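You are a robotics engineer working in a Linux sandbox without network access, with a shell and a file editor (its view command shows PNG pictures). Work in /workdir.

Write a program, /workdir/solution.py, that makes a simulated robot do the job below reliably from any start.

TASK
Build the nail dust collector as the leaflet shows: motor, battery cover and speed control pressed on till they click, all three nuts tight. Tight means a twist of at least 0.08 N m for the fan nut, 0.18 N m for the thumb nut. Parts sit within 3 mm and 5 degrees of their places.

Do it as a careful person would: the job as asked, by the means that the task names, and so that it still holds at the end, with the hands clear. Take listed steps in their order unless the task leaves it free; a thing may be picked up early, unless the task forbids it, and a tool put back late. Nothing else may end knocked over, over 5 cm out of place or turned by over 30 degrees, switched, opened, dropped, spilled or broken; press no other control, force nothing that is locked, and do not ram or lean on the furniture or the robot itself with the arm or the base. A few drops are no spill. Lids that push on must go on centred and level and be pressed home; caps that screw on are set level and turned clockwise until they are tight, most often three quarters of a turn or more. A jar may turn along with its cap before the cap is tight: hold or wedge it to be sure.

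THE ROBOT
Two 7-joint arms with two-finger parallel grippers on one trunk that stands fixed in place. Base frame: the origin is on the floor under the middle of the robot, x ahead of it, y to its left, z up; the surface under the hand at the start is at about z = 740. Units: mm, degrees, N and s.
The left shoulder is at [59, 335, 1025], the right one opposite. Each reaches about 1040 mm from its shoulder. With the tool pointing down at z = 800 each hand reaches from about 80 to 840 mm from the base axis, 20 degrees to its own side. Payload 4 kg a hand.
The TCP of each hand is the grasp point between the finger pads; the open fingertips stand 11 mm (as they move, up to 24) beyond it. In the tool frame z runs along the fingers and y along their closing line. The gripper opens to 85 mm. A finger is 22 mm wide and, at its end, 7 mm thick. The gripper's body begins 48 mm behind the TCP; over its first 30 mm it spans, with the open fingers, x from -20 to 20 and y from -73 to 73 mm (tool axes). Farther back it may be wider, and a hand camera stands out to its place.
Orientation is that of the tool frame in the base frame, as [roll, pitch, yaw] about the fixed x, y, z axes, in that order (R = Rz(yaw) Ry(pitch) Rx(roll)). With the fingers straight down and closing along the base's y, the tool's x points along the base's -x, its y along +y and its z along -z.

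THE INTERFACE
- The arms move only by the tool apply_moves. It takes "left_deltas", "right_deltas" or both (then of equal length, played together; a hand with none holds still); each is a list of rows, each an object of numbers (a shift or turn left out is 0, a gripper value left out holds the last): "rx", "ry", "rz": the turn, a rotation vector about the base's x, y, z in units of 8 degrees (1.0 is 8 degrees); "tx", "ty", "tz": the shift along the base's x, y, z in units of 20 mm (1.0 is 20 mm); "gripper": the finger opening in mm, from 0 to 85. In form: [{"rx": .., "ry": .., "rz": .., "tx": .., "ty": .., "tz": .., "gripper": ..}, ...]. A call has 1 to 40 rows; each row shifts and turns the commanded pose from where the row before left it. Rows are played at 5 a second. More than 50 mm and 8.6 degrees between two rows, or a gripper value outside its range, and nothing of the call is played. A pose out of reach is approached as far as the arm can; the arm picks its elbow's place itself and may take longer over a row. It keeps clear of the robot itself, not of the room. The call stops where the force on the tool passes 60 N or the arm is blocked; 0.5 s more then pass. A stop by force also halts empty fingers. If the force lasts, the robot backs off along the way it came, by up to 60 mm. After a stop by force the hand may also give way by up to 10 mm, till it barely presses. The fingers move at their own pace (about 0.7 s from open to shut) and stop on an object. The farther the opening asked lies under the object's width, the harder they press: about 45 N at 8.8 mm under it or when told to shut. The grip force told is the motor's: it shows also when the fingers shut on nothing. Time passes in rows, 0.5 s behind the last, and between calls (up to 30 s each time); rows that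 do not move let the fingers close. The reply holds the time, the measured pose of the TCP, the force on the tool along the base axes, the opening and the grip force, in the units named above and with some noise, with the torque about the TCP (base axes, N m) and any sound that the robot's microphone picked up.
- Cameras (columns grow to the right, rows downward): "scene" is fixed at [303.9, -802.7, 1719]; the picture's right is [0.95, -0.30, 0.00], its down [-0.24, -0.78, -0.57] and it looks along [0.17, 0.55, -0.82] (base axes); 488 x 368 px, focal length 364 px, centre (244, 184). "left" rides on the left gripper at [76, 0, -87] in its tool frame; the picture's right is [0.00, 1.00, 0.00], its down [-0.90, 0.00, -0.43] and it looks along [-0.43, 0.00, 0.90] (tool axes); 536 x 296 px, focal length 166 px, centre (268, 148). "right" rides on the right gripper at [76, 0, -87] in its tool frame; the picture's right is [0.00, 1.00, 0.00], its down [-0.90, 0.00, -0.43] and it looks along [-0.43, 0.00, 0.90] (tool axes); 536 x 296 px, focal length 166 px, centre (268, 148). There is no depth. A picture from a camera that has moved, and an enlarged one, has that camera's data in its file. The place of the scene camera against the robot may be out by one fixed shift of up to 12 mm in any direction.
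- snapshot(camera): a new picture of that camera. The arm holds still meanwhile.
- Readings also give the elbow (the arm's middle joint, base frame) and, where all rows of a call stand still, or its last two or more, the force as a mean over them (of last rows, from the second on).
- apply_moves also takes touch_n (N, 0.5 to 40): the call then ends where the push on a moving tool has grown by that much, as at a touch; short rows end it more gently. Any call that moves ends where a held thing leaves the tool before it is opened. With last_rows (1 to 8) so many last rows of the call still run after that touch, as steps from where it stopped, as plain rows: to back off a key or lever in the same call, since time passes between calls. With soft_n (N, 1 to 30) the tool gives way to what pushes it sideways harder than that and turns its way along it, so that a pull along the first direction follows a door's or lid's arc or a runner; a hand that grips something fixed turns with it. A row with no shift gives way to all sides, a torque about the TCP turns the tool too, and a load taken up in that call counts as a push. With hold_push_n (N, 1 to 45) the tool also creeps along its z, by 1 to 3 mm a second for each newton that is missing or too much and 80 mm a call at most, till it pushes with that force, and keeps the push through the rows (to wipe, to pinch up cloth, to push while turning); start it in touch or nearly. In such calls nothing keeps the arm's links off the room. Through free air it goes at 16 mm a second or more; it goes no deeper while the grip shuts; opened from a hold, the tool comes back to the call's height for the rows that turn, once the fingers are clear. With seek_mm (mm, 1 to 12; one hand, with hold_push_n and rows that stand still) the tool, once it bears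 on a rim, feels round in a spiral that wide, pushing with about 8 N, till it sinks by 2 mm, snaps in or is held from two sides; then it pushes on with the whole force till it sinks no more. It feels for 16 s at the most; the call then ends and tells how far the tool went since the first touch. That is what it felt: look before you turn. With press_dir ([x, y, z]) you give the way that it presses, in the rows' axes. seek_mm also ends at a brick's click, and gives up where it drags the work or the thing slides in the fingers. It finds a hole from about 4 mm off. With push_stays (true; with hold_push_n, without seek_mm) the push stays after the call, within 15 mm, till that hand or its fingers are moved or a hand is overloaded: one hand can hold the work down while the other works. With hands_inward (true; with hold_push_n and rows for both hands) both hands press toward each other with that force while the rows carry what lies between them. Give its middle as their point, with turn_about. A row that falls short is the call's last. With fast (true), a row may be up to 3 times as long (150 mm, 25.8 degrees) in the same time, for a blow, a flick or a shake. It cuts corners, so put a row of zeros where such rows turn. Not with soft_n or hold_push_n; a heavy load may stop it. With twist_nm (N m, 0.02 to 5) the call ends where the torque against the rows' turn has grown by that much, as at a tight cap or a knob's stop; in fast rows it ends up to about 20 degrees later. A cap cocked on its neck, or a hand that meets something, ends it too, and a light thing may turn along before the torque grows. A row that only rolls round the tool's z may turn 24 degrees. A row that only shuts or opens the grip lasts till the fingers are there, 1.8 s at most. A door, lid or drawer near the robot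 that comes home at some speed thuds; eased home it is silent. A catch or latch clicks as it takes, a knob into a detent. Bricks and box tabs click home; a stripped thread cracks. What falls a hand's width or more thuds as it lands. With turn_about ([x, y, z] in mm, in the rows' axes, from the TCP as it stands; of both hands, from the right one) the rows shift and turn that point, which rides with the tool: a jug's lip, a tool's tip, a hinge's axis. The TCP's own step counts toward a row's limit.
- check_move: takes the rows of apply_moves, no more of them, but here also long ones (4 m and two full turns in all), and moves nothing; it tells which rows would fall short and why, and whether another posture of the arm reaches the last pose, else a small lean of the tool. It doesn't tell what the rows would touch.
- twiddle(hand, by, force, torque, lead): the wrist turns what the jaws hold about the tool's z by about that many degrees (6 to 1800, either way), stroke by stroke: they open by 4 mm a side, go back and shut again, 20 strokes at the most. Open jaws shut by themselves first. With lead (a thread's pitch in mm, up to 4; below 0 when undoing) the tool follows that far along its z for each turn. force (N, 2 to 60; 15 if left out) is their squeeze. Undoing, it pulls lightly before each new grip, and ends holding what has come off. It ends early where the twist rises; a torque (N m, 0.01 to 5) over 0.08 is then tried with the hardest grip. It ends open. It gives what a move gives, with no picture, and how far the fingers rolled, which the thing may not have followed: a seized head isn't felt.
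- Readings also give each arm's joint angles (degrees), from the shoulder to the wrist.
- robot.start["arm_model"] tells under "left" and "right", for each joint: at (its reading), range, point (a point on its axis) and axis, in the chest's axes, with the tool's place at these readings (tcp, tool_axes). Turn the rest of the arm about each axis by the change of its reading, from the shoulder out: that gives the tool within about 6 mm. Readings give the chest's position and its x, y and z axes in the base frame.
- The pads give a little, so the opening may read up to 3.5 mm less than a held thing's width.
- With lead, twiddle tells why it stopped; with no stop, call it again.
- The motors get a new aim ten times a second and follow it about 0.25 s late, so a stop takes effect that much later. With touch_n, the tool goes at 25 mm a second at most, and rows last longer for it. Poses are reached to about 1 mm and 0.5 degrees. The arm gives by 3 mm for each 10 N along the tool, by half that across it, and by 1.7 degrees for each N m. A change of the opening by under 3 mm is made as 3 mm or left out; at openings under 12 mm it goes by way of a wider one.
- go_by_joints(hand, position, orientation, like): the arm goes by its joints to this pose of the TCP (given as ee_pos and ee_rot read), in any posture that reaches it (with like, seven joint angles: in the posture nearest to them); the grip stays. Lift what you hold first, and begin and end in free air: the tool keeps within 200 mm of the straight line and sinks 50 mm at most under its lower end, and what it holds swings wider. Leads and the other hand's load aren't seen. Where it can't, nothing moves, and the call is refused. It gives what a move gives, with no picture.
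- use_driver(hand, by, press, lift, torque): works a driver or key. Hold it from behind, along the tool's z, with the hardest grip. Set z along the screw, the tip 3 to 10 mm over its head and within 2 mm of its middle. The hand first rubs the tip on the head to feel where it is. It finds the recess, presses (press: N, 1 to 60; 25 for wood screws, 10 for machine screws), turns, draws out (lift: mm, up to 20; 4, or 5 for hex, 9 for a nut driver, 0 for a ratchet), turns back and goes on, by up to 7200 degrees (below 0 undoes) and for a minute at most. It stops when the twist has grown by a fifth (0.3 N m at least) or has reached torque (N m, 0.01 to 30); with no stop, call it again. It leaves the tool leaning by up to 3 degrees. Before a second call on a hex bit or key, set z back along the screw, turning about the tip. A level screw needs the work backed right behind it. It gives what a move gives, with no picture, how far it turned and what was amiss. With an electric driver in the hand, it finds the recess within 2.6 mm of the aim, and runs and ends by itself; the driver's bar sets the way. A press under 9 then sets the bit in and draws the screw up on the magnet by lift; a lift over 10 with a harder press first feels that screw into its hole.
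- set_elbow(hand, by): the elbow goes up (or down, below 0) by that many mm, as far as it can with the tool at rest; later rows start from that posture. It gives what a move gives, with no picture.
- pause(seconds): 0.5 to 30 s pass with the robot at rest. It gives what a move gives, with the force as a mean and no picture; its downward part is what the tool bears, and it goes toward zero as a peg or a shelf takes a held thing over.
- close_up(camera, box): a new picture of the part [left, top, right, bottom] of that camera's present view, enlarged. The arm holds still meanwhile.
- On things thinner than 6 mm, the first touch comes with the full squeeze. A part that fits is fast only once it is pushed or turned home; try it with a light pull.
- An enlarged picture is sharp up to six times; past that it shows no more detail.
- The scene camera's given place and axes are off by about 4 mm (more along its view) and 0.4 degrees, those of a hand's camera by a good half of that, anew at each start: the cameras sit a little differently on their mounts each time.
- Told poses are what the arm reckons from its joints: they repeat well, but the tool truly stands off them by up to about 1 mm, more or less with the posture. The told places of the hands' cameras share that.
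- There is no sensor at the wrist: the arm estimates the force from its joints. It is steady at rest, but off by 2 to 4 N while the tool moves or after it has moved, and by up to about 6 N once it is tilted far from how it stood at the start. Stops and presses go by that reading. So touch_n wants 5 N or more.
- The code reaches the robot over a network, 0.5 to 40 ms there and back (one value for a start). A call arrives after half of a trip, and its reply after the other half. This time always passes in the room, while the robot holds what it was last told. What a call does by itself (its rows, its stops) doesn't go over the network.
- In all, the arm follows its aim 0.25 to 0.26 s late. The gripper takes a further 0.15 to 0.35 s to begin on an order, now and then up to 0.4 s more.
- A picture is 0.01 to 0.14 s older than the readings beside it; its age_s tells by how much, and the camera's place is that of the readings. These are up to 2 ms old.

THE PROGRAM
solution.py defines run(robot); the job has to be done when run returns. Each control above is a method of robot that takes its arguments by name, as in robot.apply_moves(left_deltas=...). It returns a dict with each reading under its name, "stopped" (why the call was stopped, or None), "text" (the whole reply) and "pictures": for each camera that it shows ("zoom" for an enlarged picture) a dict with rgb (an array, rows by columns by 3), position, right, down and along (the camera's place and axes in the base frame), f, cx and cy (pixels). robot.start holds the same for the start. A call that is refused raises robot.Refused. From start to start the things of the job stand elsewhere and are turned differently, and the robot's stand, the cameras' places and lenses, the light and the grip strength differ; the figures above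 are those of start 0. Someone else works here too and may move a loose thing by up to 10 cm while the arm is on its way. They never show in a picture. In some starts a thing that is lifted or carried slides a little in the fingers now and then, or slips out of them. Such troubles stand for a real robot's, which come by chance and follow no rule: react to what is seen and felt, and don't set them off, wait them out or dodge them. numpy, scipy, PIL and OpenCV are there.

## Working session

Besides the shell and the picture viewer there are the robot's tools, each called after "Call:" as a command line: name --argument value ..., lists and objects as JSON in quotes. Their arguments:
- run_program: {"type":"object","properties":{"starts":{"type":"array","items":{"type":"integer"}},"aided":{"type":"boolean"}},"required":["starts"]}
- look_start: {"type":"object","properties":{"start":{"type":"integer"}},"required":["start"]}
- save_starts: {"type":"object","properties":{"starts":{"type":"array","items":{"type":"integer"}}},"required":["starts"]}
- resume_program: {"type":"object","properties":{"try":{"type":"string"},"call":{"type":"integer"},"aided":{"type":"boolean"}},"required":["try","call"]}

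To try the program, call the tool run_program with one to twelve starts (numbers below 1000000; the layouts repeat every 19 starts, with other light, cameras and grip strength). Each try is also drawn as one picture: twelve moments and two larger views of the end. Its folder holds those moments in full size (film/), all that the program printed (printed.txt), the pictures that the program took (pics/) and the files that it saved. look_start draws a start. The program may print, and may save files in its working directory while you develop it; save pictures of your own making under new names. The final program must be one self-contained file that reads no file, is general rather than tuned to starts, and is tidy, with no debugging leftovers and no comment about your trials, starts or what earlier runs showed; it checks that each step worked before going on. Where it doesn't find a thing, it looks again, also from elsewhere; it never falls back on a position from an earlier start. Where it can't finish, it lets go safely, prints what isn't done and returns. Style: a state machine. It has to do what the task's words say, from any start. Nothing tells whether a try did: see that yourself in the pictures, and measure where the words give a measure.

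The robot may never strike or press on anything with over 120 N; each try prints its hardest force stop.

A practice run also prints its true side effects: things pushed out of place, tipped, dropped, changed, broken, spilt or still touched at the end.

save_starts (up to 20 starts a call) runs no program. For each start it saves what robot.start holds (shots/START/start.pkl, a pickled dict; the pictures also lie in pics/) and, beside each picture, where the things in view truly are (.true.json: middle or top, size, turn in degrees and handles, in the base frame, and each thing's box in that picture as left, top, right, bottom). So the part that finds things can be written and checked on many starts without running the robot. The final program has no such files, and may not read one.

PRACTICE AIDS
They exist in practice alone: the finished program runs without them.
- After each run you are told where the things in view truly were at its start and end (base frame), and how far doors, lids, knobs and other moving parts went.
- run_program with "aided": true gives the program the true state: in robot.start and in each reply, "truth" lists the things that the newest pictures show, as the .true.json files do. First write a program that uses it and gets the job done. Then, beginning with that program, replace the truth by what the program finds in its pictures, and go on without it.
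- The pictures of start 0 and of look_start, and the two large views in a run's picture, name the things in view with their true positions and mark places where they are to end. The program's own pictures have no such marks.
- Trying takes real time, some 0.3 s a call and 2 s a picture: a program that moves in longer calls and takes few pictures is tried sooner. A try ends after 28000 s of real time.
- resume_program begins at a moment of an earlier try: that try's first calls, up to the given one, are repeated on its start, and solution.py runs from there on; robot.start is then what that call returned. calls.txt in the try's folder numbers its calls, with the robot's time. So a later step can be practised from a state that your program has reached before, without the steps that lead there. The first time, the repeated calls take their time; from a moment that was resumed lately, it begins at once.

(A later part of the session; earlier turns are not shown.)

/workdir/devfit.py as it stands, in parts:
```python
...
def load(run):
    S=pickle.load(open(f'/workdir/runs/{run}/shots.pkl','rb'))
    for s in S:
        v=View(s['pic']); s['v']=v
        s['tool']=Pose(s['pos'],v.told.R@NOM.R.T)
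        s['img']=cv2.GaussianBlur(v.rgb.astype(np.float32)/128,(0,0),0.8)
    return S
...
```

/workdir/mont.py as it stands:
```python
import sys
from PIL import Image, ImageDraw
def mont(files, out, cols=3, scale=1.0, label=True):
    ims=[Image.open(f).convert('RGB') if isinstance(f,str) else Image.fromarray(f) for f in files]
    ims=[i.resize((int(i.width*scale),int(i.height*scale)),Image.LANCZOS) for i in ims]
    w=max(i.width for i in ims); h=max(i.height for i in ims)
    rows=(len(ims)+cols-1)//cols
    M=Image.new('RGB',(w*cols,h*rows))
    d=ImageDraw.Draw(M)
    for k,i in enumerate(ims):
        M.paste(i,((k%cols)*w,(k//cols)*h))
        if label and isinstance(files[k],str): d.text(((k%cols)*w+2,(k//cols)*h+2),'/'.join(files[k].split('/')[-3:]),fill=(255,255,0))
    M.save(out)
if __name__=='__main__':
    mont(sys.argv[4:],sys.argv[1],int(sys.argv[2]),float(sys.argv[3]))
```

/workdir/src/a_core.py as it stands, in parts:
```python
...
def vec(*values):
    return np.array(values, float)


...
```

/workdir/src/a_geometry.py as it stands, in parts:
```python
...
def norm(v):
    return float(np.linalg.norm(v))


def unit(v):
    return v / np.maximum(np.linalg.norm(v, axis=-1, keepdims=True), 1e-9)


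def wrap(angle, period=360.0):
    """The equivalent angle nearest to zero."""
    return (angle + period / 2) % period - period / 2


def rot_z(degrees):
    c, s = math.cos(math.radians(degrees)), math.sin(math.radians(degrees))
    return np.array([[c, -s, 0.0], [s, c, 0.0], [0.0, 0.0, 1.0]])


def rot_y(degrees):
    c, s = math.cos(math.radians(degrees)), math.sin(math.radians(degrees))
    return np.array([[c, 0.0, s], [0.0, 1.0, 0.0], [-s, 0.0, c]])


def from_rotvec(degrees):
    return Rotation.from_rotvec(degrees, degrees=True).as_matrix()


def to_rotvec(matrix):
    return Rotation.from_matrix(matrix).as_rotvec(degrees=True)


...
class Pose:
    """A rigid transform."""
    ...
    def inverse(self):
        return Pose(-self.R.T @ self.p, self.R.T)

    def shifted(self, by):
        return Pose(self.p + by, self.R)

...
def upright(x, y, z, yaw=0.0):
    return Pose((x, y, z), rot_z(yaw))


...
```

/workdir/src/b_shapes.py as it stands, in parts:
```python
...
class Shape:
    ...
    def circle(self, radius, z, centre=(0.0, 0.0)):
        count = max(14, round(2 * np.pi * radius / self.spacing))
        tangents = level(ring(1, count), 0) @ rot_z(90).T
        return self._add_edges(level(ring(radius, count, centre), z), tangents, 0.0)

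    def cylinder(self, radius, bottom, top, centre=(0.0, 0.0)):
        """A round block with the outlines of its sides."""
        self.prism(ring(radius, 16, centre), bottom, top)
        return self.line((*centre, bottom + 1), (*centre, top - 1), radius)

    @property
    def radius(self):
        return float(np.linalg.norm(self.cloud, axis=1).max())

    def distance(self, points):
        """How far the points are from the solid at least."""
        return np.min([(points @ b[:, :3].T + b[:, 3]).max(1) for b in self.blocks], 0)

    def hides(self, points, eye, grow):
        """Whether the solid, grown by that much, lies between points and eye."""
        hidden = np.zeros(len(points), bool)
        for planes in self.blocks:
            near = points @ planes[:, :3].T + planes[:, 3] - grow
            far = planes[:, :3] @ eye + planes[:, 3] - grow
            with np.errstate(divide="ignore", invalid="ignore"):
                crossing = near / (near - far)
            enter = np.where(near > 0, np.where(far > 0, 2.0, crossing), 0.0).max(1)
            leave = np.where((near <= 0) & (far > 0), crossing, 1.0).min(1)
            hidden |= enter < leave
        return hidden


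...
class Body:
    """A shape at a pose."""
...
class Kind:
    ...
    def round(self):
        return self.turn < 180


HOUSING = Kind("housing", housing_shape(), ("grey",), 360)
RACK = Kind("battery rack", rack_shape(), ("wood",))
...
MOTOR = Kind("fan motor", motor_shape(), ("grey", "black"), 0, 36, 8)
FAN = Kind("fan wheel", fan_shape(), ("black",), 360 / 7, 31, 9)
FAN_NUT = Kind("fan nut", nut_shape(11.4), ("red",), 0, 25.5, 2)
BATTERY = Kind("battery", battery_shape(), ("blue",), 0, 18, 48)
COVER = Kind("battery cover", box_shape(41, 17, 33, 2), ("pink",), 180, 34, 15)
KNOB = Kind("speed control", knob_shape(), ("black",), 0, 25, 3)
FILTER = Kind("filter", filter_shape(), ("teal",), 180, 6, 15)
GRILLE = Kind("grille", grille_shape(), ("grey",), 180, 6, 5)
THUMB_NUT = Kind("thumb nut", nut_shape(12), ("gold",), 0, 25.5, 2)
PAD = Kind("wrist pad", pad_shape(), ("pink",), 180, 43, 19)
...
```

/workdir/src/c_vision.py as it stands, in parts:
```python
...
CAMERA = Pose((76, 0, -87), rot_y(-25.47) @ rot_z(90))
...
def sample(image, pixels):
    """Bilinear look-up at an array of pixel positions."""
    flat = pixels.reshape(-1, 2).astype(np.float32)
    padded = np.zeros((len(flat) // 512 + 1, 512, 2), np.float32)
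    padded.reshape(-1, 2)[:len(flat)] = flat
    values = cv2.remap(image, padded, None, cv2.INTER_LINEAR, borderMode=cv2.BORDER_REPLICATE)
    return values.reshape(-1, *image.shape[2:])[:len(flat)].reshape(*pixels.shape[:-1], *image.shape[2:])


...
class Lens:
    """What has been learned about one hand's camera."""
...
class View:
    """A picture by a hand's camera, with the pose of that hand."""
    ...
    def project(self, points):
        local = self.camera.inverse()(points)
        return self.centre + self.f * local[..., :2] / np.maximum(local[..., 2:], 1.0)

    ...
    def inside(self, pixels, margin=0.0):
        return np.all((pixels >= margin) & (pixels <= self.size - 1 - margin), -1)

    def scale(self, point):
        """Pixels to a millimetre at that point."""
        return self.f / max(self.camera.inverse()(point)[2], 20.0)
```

View /workdir/v/a.png

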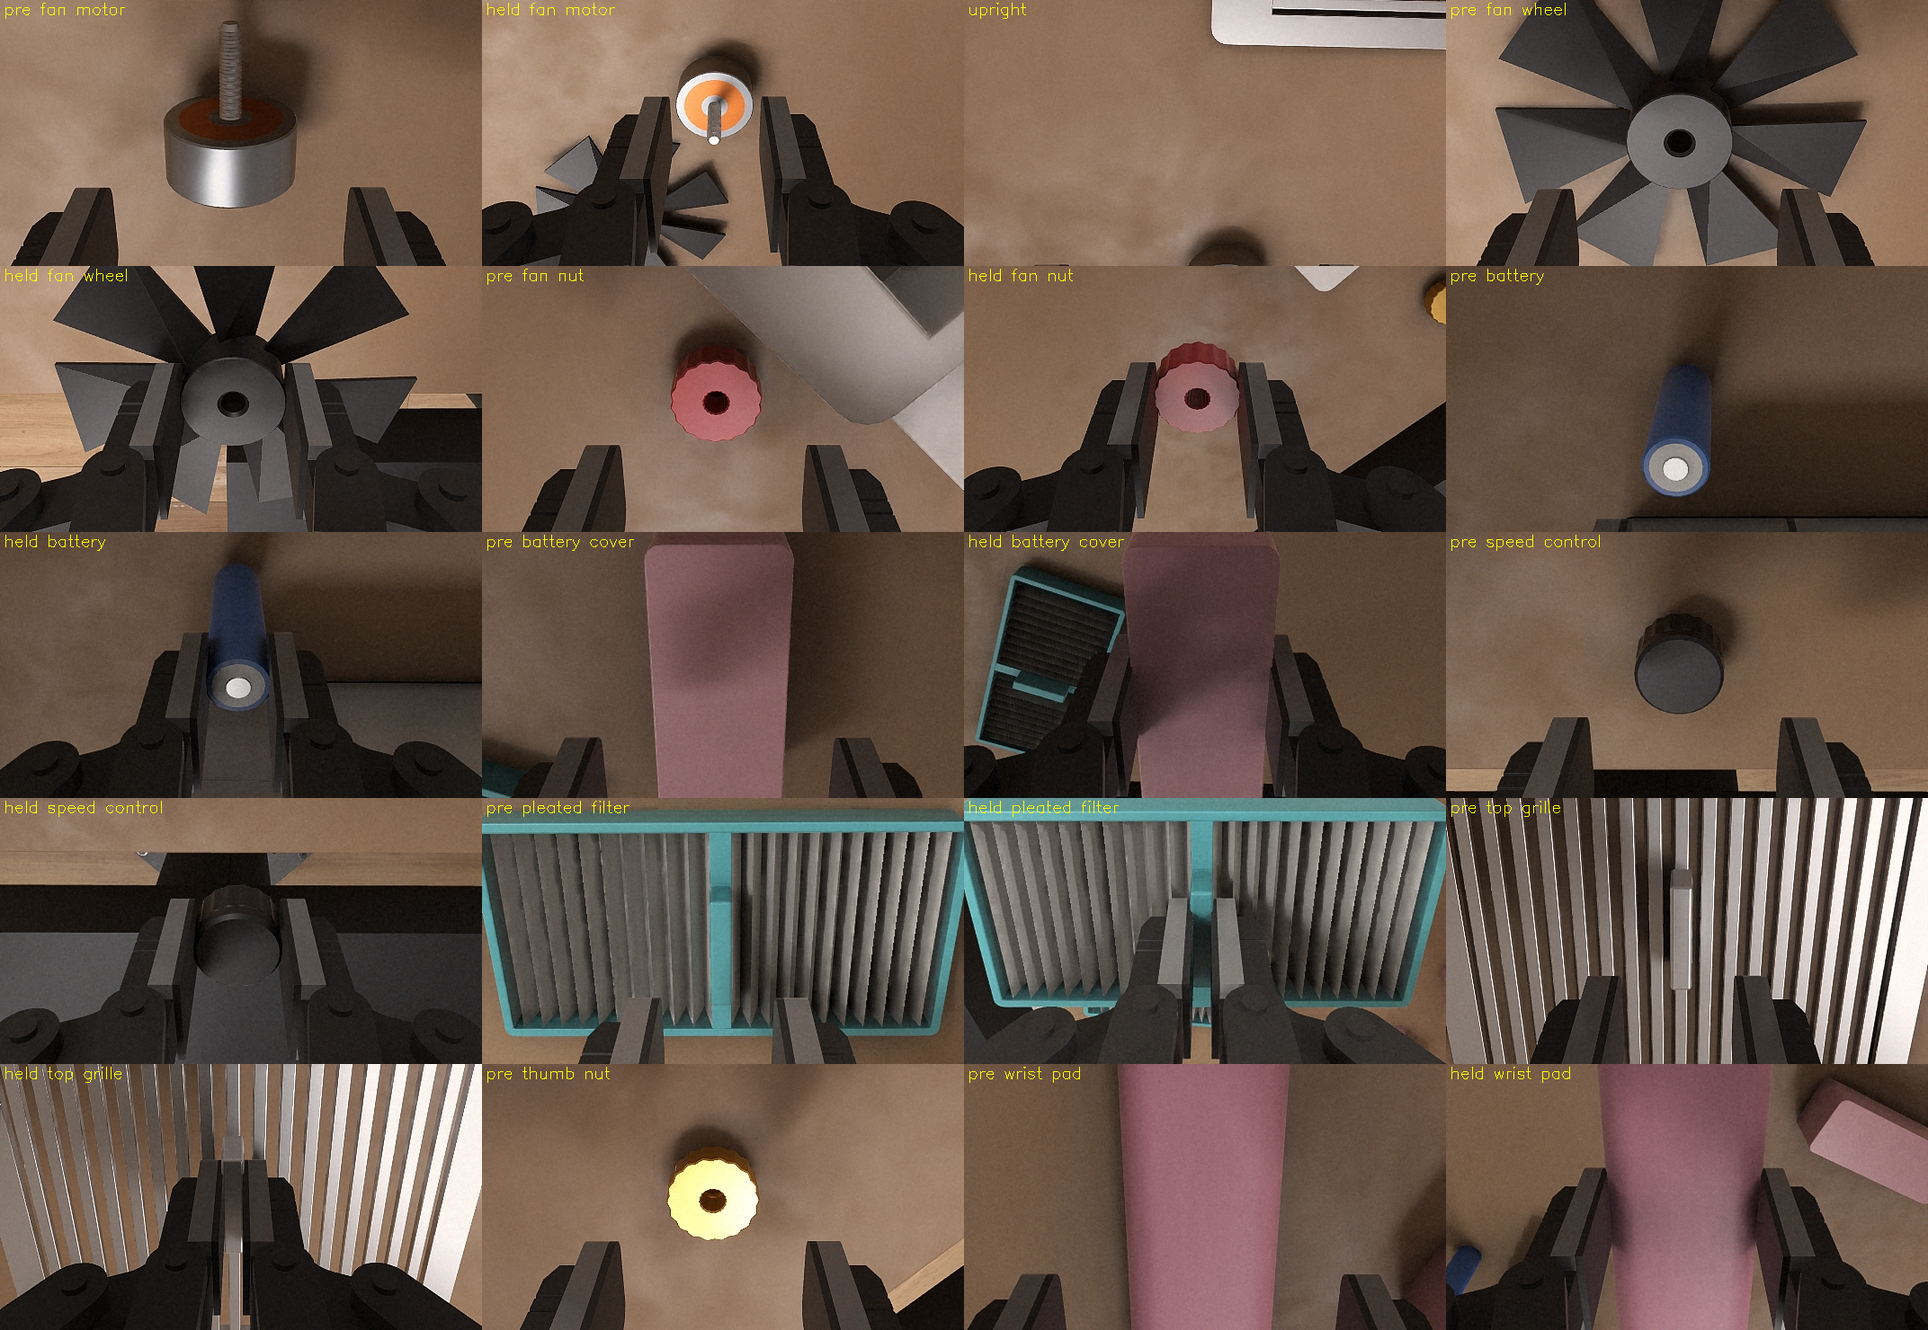

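```bash
cd /workdir; python3 - <<'E'
s=open('src/c_vision.py').read()
s=s.replace('''    @property
    def camera(self):''','''    @functools.cached_property
    def smooth(self):
        return cv2.GaussianBlur(self.rgb.astype(np.float32), (0, 0), 0.9)

    @property
    def camera(self):''')
s+='''
    def sees(self, points, bodies):
        """Which points are in the picture and hidden neither by the hand nor by those bodies."""
        seen, eye = self.inside(self.project(points), 3), self.camera.p
        for body in (self.hand, *bodies):
            if seen.any() and body.could_hide(points[seen], eye):
                seen[seen] = ~body.hides(points[seen], eye, 1.0)
        return seen


# ----------------------------------------------------------------------------
# Fitting a model to the edges in pictures
# ----------------------------------------------------------------------------

class Profiles:
    """The change of colour across each visible edge point of a body, `reach` mm to both sides."""

    def __init__(self, view, body, others, reach):
        eye, edges = view.camera.p, body.shape.edges
        points, tangents = body.pose(edges[:, :3]), edges[:, 3:6] @ body.pose.R.T
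        across = np.cross(tangents, unit(points - eye))
        points = points + unit(across) * edges[:, 6:]
        seen = (np.linalg.norm(across, axis=1) > 0.3) & ~body.hides(points, eye, -0.8)
        seen[seen] = view.sees(points[seen], others)
        self.points, self.across = points[seen], unit(across[seen])
        self.pixel = 1 / view.scale(body.pose.p)
        self.step = self.pixel / 2
        self.middle = math.ceil(reach / self.step) + 3
        self.offsets = np.arange(-self.middle, self.middle + 1) * self.step
        lines = self.points[:, None] + self.across[:, None] * self.offsets[:, None]
        colours = sum(sample(view.smooth, view.project(lines + tangents[seen, None] * side * self.pixel))
                      for side in (-1.5, 0, 1.5)) / 3
        change = np.linalg.norm(np.gradient(colours, axis=1), axis=2) / self.step
        self.change = change / (colours.mean((1, 2))[:, None] + 25) * max(self.pixel, 0.25)

    def levers(self, frame):
        """How each point's offset grows with the shifts and turns of that frame."""
        points, across = frame.inverse()(self.points), self.across @ frame.R
        return np.hstack([across, np.cross(points, across) * math.pi / 180])

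    def nearest(self, reach):
        """The offset of the clearest edge near each point, and how clear it is."""
        rows, change = np.arange(len(self.points)), self.change
        peaks = np.zeros_like(change)
        peaks[:, 1:-1] = change[:, 1:-1] * (change[:, 1:-1] >= np.maximum(change[:, :-2], change[:, 2:]))
        best = np.argmax(np.sqrt(peaks) * np.exp(-0.5 * (self.offsets / reach) ** 2), 1)
        best = np.clip(best, 1, len(self.offsets) - 2)
        before, peak, after = (change[rows, best + k] for k in (-1, 0, 1))
        part = 0.5 * (before - after) / np.minimum(before - 2 * peak + after, -1e-6)
        return self.offsets[best] + self.step * np.clip(part, -0.5, 0.5), clarity(peaks[rows, best])

    def scores(self, offsets, blur):
        """The summed clarity for each row of trial offsets."""
        spread = cv2.dilate(clarity(self.change), np.ones((1, 2 * int(blur / self.step) + 1), np.uint8))
        index = np.clip(np.rint(offsets / self.step).astype(int) + self.middle, 0, 2 * self.middle)
        return spread[np.arange(len(self.points)), index].sum(1)


def clarity(change):
    return change ** 2 / (change ** 2 + 0.05 ** 2)


def twist_pose(twist):
    return Pose(twist[:3], from_rotvec(twist[3:]))


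def solve(levers, offsets, weights, start, noise):
    """Robust least squares that holds the unknowns, now at `start`, to about one."""
    step = np.zeros(len(start))
    for _ in range(4):
        w = weights / (1 + ((offsets - levers @ step) / noise) ** 2)
        w = w * 10 / max(w.sum(), 10) / noise ** 2
        step = np.linalg.solve(levers.T @ (levers * w[:, None]) + np.eye(len(start)),
                               levers.T @ (w * offsets) - start)
    return start + step


@dataclass
class Fit:
    """A fitted pose and the share of the visible edge points that bear it out."""
    pose: Pose
    support: float = 0.0


def fit(views, body, others, play):
    """Fits a body that may be off by `play`: shifts and turns along its own axes."""
    play = vec(*play)
    free = np.flatnonzero(play)
    sweep = play * vec(1, 1, 1, *[math.radians(body.shape.radius)] * 3)

    def moved(amounts):
        twist = np.zeros(6)
        twist[free] = amounts * play[free]
        return Body(body.shape, body.pose @ twist_pose(twist))

    def measure(amounts, reach):
        found = [Profiles(view, moved(amounts), others, reach) for view in views]
        found = [f for f in found if len(f.points)]
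        return found, [f.levers(body.pose)[:, free] * play[free] for f in found]

    amounts = np.zeros(len(free))
    found, levers = measure(amounts, norm(sweep))
    if sum(len(f.points) for f in found) < 10:
        return Fit(body.pose)
    grain = max(0.7, found[0].pixel, np.prod(2 * sweep[free] / 14) ** (1 / len(free)))
    trials = vec(*itertools.product(*(np.linspace(-1, 1, 2 * round(s / grain) + 1) * (s > grain / 2)
                                      for s in sweep[free])))
    scores = sum(f.scores(trials @ l.T, grain / 2) for f, l in zip(found, levers))
    amounts = trials[np.argmax(scores * (1 - 0.04 * (trials ** 2).mean(1)))]
    for reach in (1.5 * grain, 1.0, 0.6):
        reach = max(reach, 1.2 * found[0].pixel)
        found, levers = measure(amounts, 2 * reach)
        if not found:
            return Fit(body.pose)
        offsets, clear = (np.concatenate(c) for c in zip(*(f.nearest(reach) for f in found)))
        before, levers = amounts, np.vstack(levers)
        amounts = solve(levers, offsets, clear, before, reach / 2)
    left = offsets - levers @ (amounts - before)
    return Fit(moved(amounts).pose, float(np.mean(clear * (np.abs(left) < reach))))


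def calibrate(views, housing, others):
    """Corrects the camera's mount from views of the housing; returns the housing's fit."""
    lens, amounts = views[0].lens, np.zeros(9)
    free, play = [0, 1, 5], vec(3, 3, 3, 0.4, 0.4, 0.4, 8, 8, 3)
    poses = [fit([view], housing, others, (9, 9, 0, 0, 0, 3)).pose for view in views]
    mount, start = lens.mount, poses[0]
    for reach in (1.2, 1.0, 0.8, 0.6):
        levers, offsets, clear = [], [], []
        for view, pose in zip(views, poses):
            found = Profiles(view, Body(housing.shape, pose), others, 2 * reach)
            common = start @ twist_pose(vec(*amounts[6:8] * play[6:8], 0, 0, 0, amounts[8] * play[8]))
            apart = found.points - common(pose.inverse()(found.points))
            offset, weight = found.nearest(reach)
            levers.append(np.hstack([-found.levers(view.camera), found.levers(common)[:, free]]) * play)
            offsets.append(offset + np.sum(apart * found.across, 1))
            clear.append(weight)
        levers, offsets, clear = np.vstack(levers), np.concatenate(offsets), np.concatenate(clear)
        before = amounts
        amounts = solve(levers, offsets, clear, before, reach / 6)
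        lens.mount = mount @ twist_pose(amounts[:6] * play[:6])
        poses = [start @ twist_pose(vec(*amounts[6:8] * play[6:8], 0, 0, 0, amounts[8] * play[8]))] * len(views)
    left = offsets - levers @ (amounts - before)
    return Fit(poses[0], float(np.mean(clear * (np.abs(left) < reach))))
'''
open('src/c_vision.py','w').write(s)
s=open('src/b_shapes.py').read()
s=s.replace('''    def hides(self, points, eye, grow):
        local''','''    def could_hide(self, points, eye):
        rays, middle = points - eye, self.pose.p - eye
        along = np.clip(rays @ middle / np.sum(rays * rays, 1), 0, 1)
        return np.linalg.norm(rays * along[:, None] - middle, axis=1).min() < self.shape.radius + 2

    def hides(self, points, eye, grow):
        local''')
s=s.replace('''    @property
    def radius(self):''','''    @functools.cached_property
    def radius(self):''')
open('src/b_shapes.py','w').write(s)
s=open('src/c_vision.py').read()
s=s.replace('''    flat = pixels.reshape(-1, 2).astype(np.float32)
''','''    flat = pixels.reshape(-1, 2).astype(np.float32)
''')
open('src/c_vision.py','w').write(s)
E
cat > dv.py <<'E'
import sys, pickle, glob, json, time, numpy as np, cv2
from mont import mont
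for _f in ('a_geometry','b_shapes','c_vision'):
    exec(compile(open(f'/workdir/src/{_f}.py').read(),_f,'exec'))
import os
if os.path.exists('/workdir/src/c2_detect.py'): exec(compile(open('/workdir/src/c2_detect.py').read(),'c2','exec'))
np.set_printoptions(precision=2,suppress=True,linewidth=170)
exec(open('/workdir/src/dev_truth.py').read())
def load(run):
    S=pickle.load(open(f'/workdir/runs/{run}/shots.pkl','rb'))
    L={'left':Lens(),'right':Lens()}
    S=[s for s in S if s['hand']!='scene']
    for s in S: s['v']=View(s['pic'],L[s['hand']],s['pos'],s['width'])
    return S,L
def draw(v,body,others=(),scale=2,im=None,reach=.8):
    if im is None: im=cv2.resize(v.rgb,None,fx=scale,fy=scale,interpolation=cv2.INTER_CUBIC)
    f=Profiles(v,body,others,2)
    if len(f.points):
        o,c=f.nearest(reach)
        for p,oo,cc in zip((v.project(f.points)+.5)*scale-.5,o,c):
            cv2.circle(im,tuple(np.round(p*8).astype(int).tolist()),9,(0,255,0) if cc>.5 and abs(oo)<max(.6,f.pixel) else (255,0,0) if cc>.5 else (0,128,255),-1,cv2.LINE_AA,3)
    return im
def text(im,t):
    cv2.putText(im,t,(4,18),0,.6,(255,255,0),1,cv2.LINE_AA); return im
E
cat > src/dev_truth.py <<'E'
NAMES={'collector housing':HOUSING,'battery rack':RACK,'fan motor':MOTOR,'fan wheel':FAN,'fan nut':FAN_NUT,'battery':BATTERY,'battery cover':COVER,'speed control':KNOB,'pleated filter':FILTER,'top grille':GRILLE,'thumb nut':THUMB_NUT,'wrist pad':PAD}
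def true_pose(t):
    k=NAMES[t['name']]; c=vec(*t['centre']); z=t['foot_top_z'][0]
    if k is HOUSING: return Pose(vec(c[0],c[1],TABLE)+rot_z(t['yaw']+90)@vec(25,35,0),rot_z(t['yaw']+90))
    if k in (MOTOR,BATTERY) and t['tilt']>60:
        R=rot_z(t['yaw'])@rot_y(90); return Pose(vec(c[0],c[1],TABLE+k.width/2)-R[:,2]*t['size'][2]/2,R)
    return upright(c[0],c[1],z,t['yaw']+(90 if k is COVER else 0))
E
cat > t_cal.py <<'E'
from dv import *
ims=[]
for k in (0,14,17,7,4,5):
    S,L=load(f'020_start{k}')
    for h in L:
        V=[s for s in S if s['tag']=='calib' and s['hand']==h]
        if len(V)<2: continue
        H=Body(HOUSING.shape,true_pose([t for t in V[0]['truth'] if t['name']=='collector housing'][0]))
        t0=time.time(); f=calibrate([s['v'] for s in V],Body(H.shape,H.pose.shifted(vec(3,-4,0))),[])
        m=CAMERA.inverse()@L[h].mount
        print(k,h,len(V),'%.2f'%f.support,f.pose.p-H.pose.p,'%.2f'%f.pose.yaw,'mount',L[h].mount.p-CAMERA.p,to_rotvec(m.R),'%.1fs'%(time.time()-t0))
        for s in V:
            g=fit([s['v']],Body(H.shape,f.pose),[],(3,3,0,0,0,1)); print('     ',g.pose.p-f.pose.p,'%.2f %.2f'%(g.pose.yaw,g.support))
        if k in (0,14): ims+= [draw(s['v'],Body(H.shape,f.pose)) for s in V[:2]]
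mont(ims[:4],'v/a.png',2,.9)
E
python3 t_cal.py
```

```text
0 right 3 0.89 [-0.53 -0.86  0.  ] 0.05 mount [-0.61  0.38 -0.99] [ 0.21 -0.14 -0.08] 0.5s
      [-0.03  0.06  0.  ] 0.03 0.93
      [-0.01  0.06  0.  ] 0.02 0.90
      [-0.02  0.    0.  ] 0.06 0.95
14 left 3 0.86 [-0.08  0.21  0.  ] -0.06 mount [ 1.42 -0.87 -2.13] [ 0.02 -0.14 -0.04] 0.5s
      [-0.07  0.11  0.  ] -0.06 0.96
      [0.04 0.03 0.  ] -0.07 0.91
      [-0.06  0.07  0.  ] -0.07 0.89
14 right 3 0.88 [1.05 0.46 0.  ] 0.02 mount [-0.03  1.25 -1.51] [0.15 0.18 0.06] 0.4s
      [-0.19 -0.11  0.  ] 0.00 0.94
      [0.12 0.08 0.  ] -0.02 0.90
      [-0.1  0.1  0. ] 0.04 0.94
17 left 3 0.91 [ 0.07 -0.46  0.  ] -0.10 mount [-1.22 -0.59 -0.98] [-0.24  0.02  0.02] 0.5s
      [-0.02  0.02  0.  ] -0.10 0.97
      [0.04 0.1  0.  ] -0.13 0.92
      [-0.   -0.01  0.  ] -0.11 0.93
17 right 3 0.87 [0.04 0.21 0.  ] -0.02 mount [1.08 1.46 2.87] [ 0.19 -0.06 -0.05] 0.5s
      [-0.13  0.04  0.  ] -0.03 0.93
      [-0.01  0.09  0.  ] -0.03 0.90
      [-0.06  0.03  0.  ] -0.02 0.94
7 left 3 0.85 [ 0.23 -0.94  0.  ] -0.19 mount [-0.01 -2.29  3.91] [-0.22 -0.06  0.01] 0.5s
      [-0.09  0.11  0.  ] -0.15 0.96
      [0.02 0.06 0.  ] -0.21 0.92
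      [-0.05  0.08  0.  ] -0.21 0.90
7 right 3 0.88 [-0.16 -0.42  0.  ] -0.16 mount [ 1.87 -0.5  -1.05] [-0.05 -0.15 -0.05] 0.5s
      [-0.17  0.11  0.  ] -0.15 0.94
      [-0.07 -0.    0.  ] -0.16 0.91
      [ 0.04 -0.04  0.  ] -0.17 0.93
4 right 3 0.84 [-0.17 -0.85  0.  ] -0.09 mount [-2.75 -1.05  2.52] [ 0.21 -0.04 -0.  ] 0.5s
      [0.01 0.13 0.  ] -0.10 0.91
      [-0.08  0.15  0.  ] -0.10 0.88
      [-0.   -0.17  0.  ] -0.06 0.94
5 right 3 0.89 [-0.18 -0.28  0.  ] -0.15 mount [-0.63  0.02  1.89] [0.2  0.24 0.11] 0.4s
      [ 0.04 -0.03  0.  ] -0.19 0.94
      [0.06 0.13 0.  ] -0.16 0.90
      [-0.1   0.02  0.  ] -0.14 0.95
```

View /workdir/v/a.png

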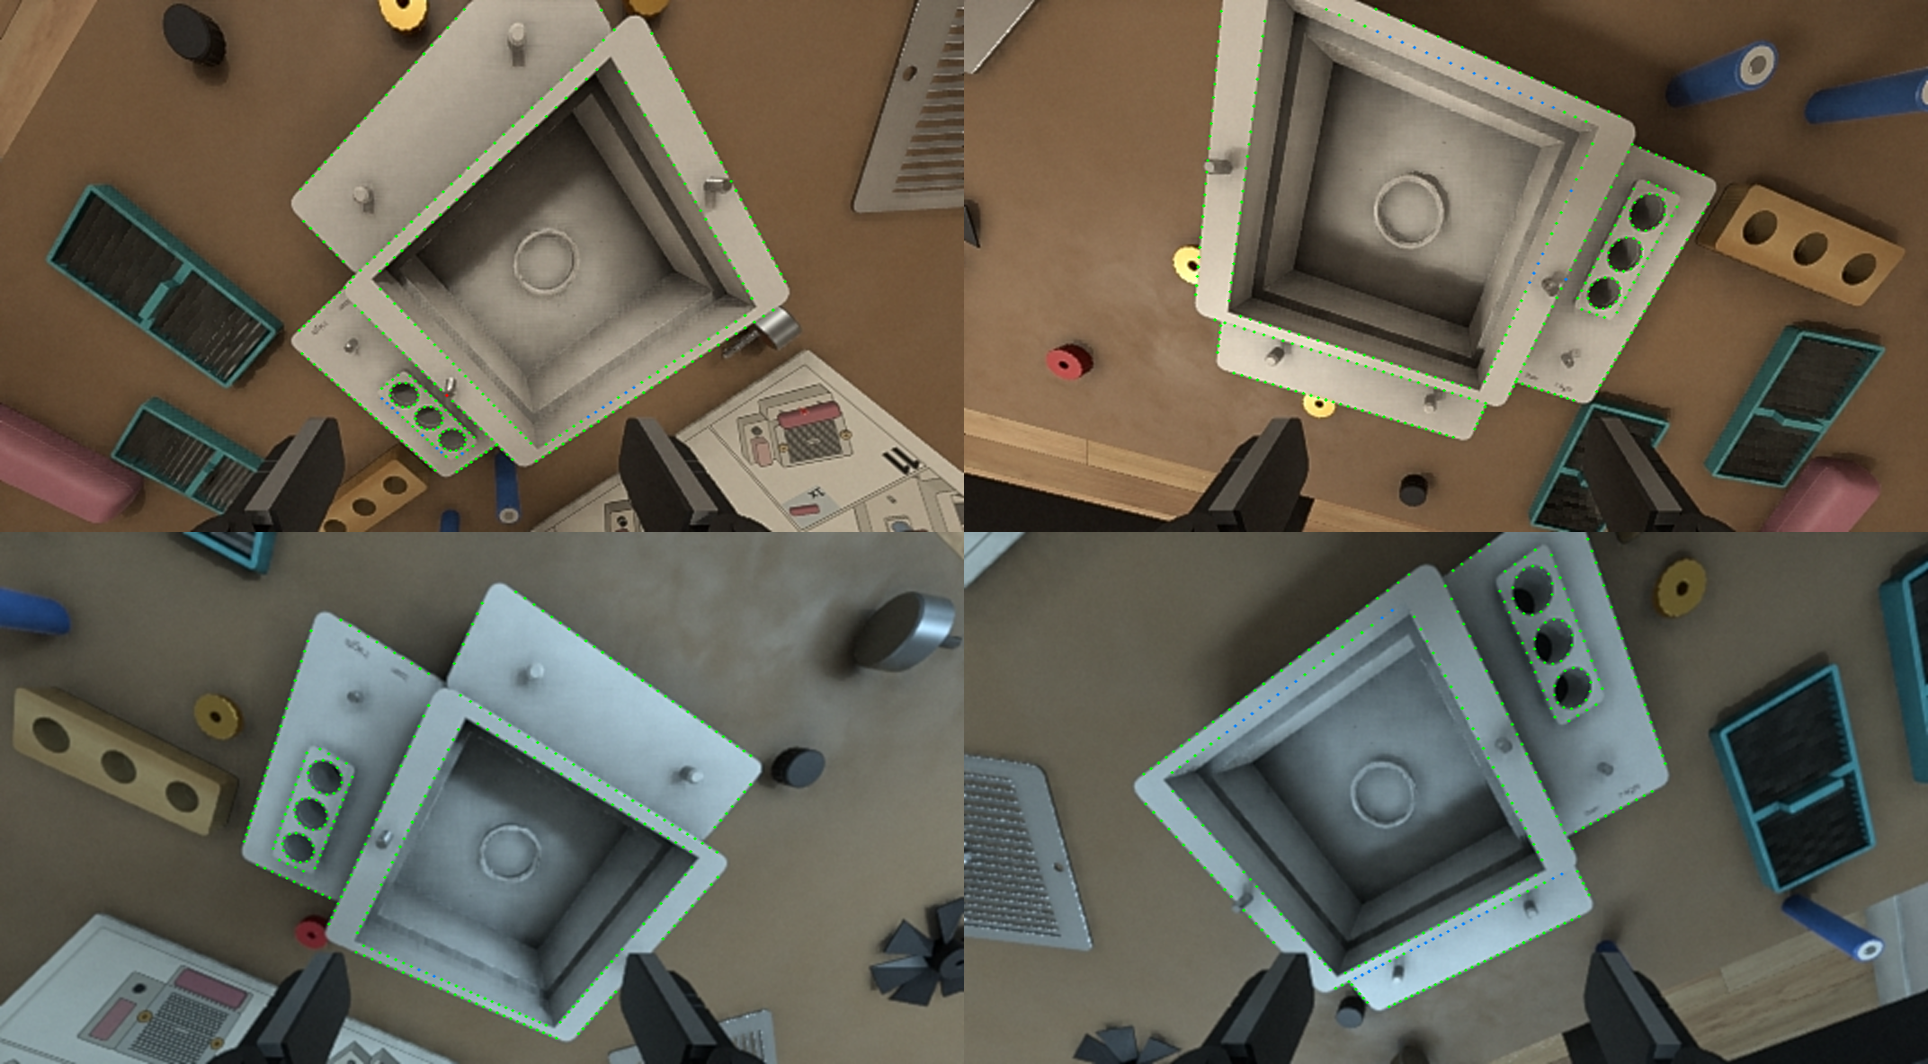

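```bash
cd /workdir; cat > t_parts.py <<'E'
from dv import *
S,L=load('006_start2')
for h in L:
    V=[s for s in S if s['tag']=='all' and s['hand']==h]
    H=Body(HOUSING.shape,true_pose([t for t in V[0]['truth'] if t['name']=='collector housing'][0]))
    f=calibrate([s['v'] for s in V],H,[]); print(h,len(V),f.support,f.pose.p-H.pose.p,L[h].mount.p-CAMERA.p)
ims=[]
for r in ('007','010','014','015','019'):
    S,L2=load(r+'_start2')
    for h in L: L2[h].mount=L[h].mount
    for s in S:
        if s['tag'].startswith('pre '):
            T=[t for t in s['truth'] if t['name']==s['tag'][4:]]
            if not T: continue
            t=min(T,key=lambda t:norm(vec(*t['centre'])-s['v'].tool.p)); k=NAMES[t['name']]; P=true_pose(t)
            b=Body(k.shape,P.shifted(vec(2,-2,0)))
            play=(5,5,0,0,0,0 if k.round else 4) if P.tilt<10 else (0,5,5,8,0,0)
            t0=time.time(); f=fit([s['v']],b,[],play)
            print(r,s['tag'],'%.2f'%f.support,f.pose.p-P.p,'%.1f'%wrap(f.pose.yaw-P.yaw),'%.2fs'%(time.time()-t0))
            ims.append(text(draw(s['v'],Body(k.shape,f.pose)),s['tag']))
mont(ims,'v/a.png',3,.6)
E
python3 t_parts.py
```

```text
left 7 0.8817537135157845 [-0.18  0.53  0.  ] [-0.42  2.26 -0.8 ]
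right 7 0.8732468222113043 [0.86 0.57 0.  ] [-0.7   0.58  2.08]
007 pre fan motor 0.84 [-0.03  0.6   0.  ] 0.0 0.05s
007 pre fan motor 0.90 [-0.59  0.47  0.  ] 0.0 0.03s
007 pre fan wheel 0.66 [ 1.28 -0.65  0.  ] 0.0 0.02s
007 pre fan nut 0.86 [-0.62 -0.06  0.  ] 0.0 0.04s
010 pre fan wheel 0.57 [-0.24  0.29  0.  ] 0.0 0.03s
010 pre fan nut 0.88 [-0.55  0.11  0.  ] 0.0 0.04s
010 pre battery 0.89 [ 1.21 -0.36  0.  ] 0.0 0.03s
010 pre battery 0.92 [0.92 0.56 0.  ] 0.0 0.03s
010 pre battery 0.93 [ 1.07 -0.32  0.  ] 0.0 0.03s
010 pre battery cover 0.98 [1.18 0.1  0.  ] 0.3 0.04s
010 pre speed control 0.90 [0.71 1.25 0.  ] 0.0 0.05s
014 pre pleated filter 0.91 [0.49 0.25 0.  ] 0.3 0.05s
014 pre pleated filter 0.83 [0.68 0.06 0.  ] -0.1 0.05s
014 pre top grille 0.95 [-0.71 -1.19  0.  ] -0.3 0.03s
015 pre thumb nut 0.69 [0.07 0.71 0.  ] 0.0 0.03s
019 pre wrist pad 0.76 [ 2.09 -1.95  0.  ] -0.4 0.02s
```

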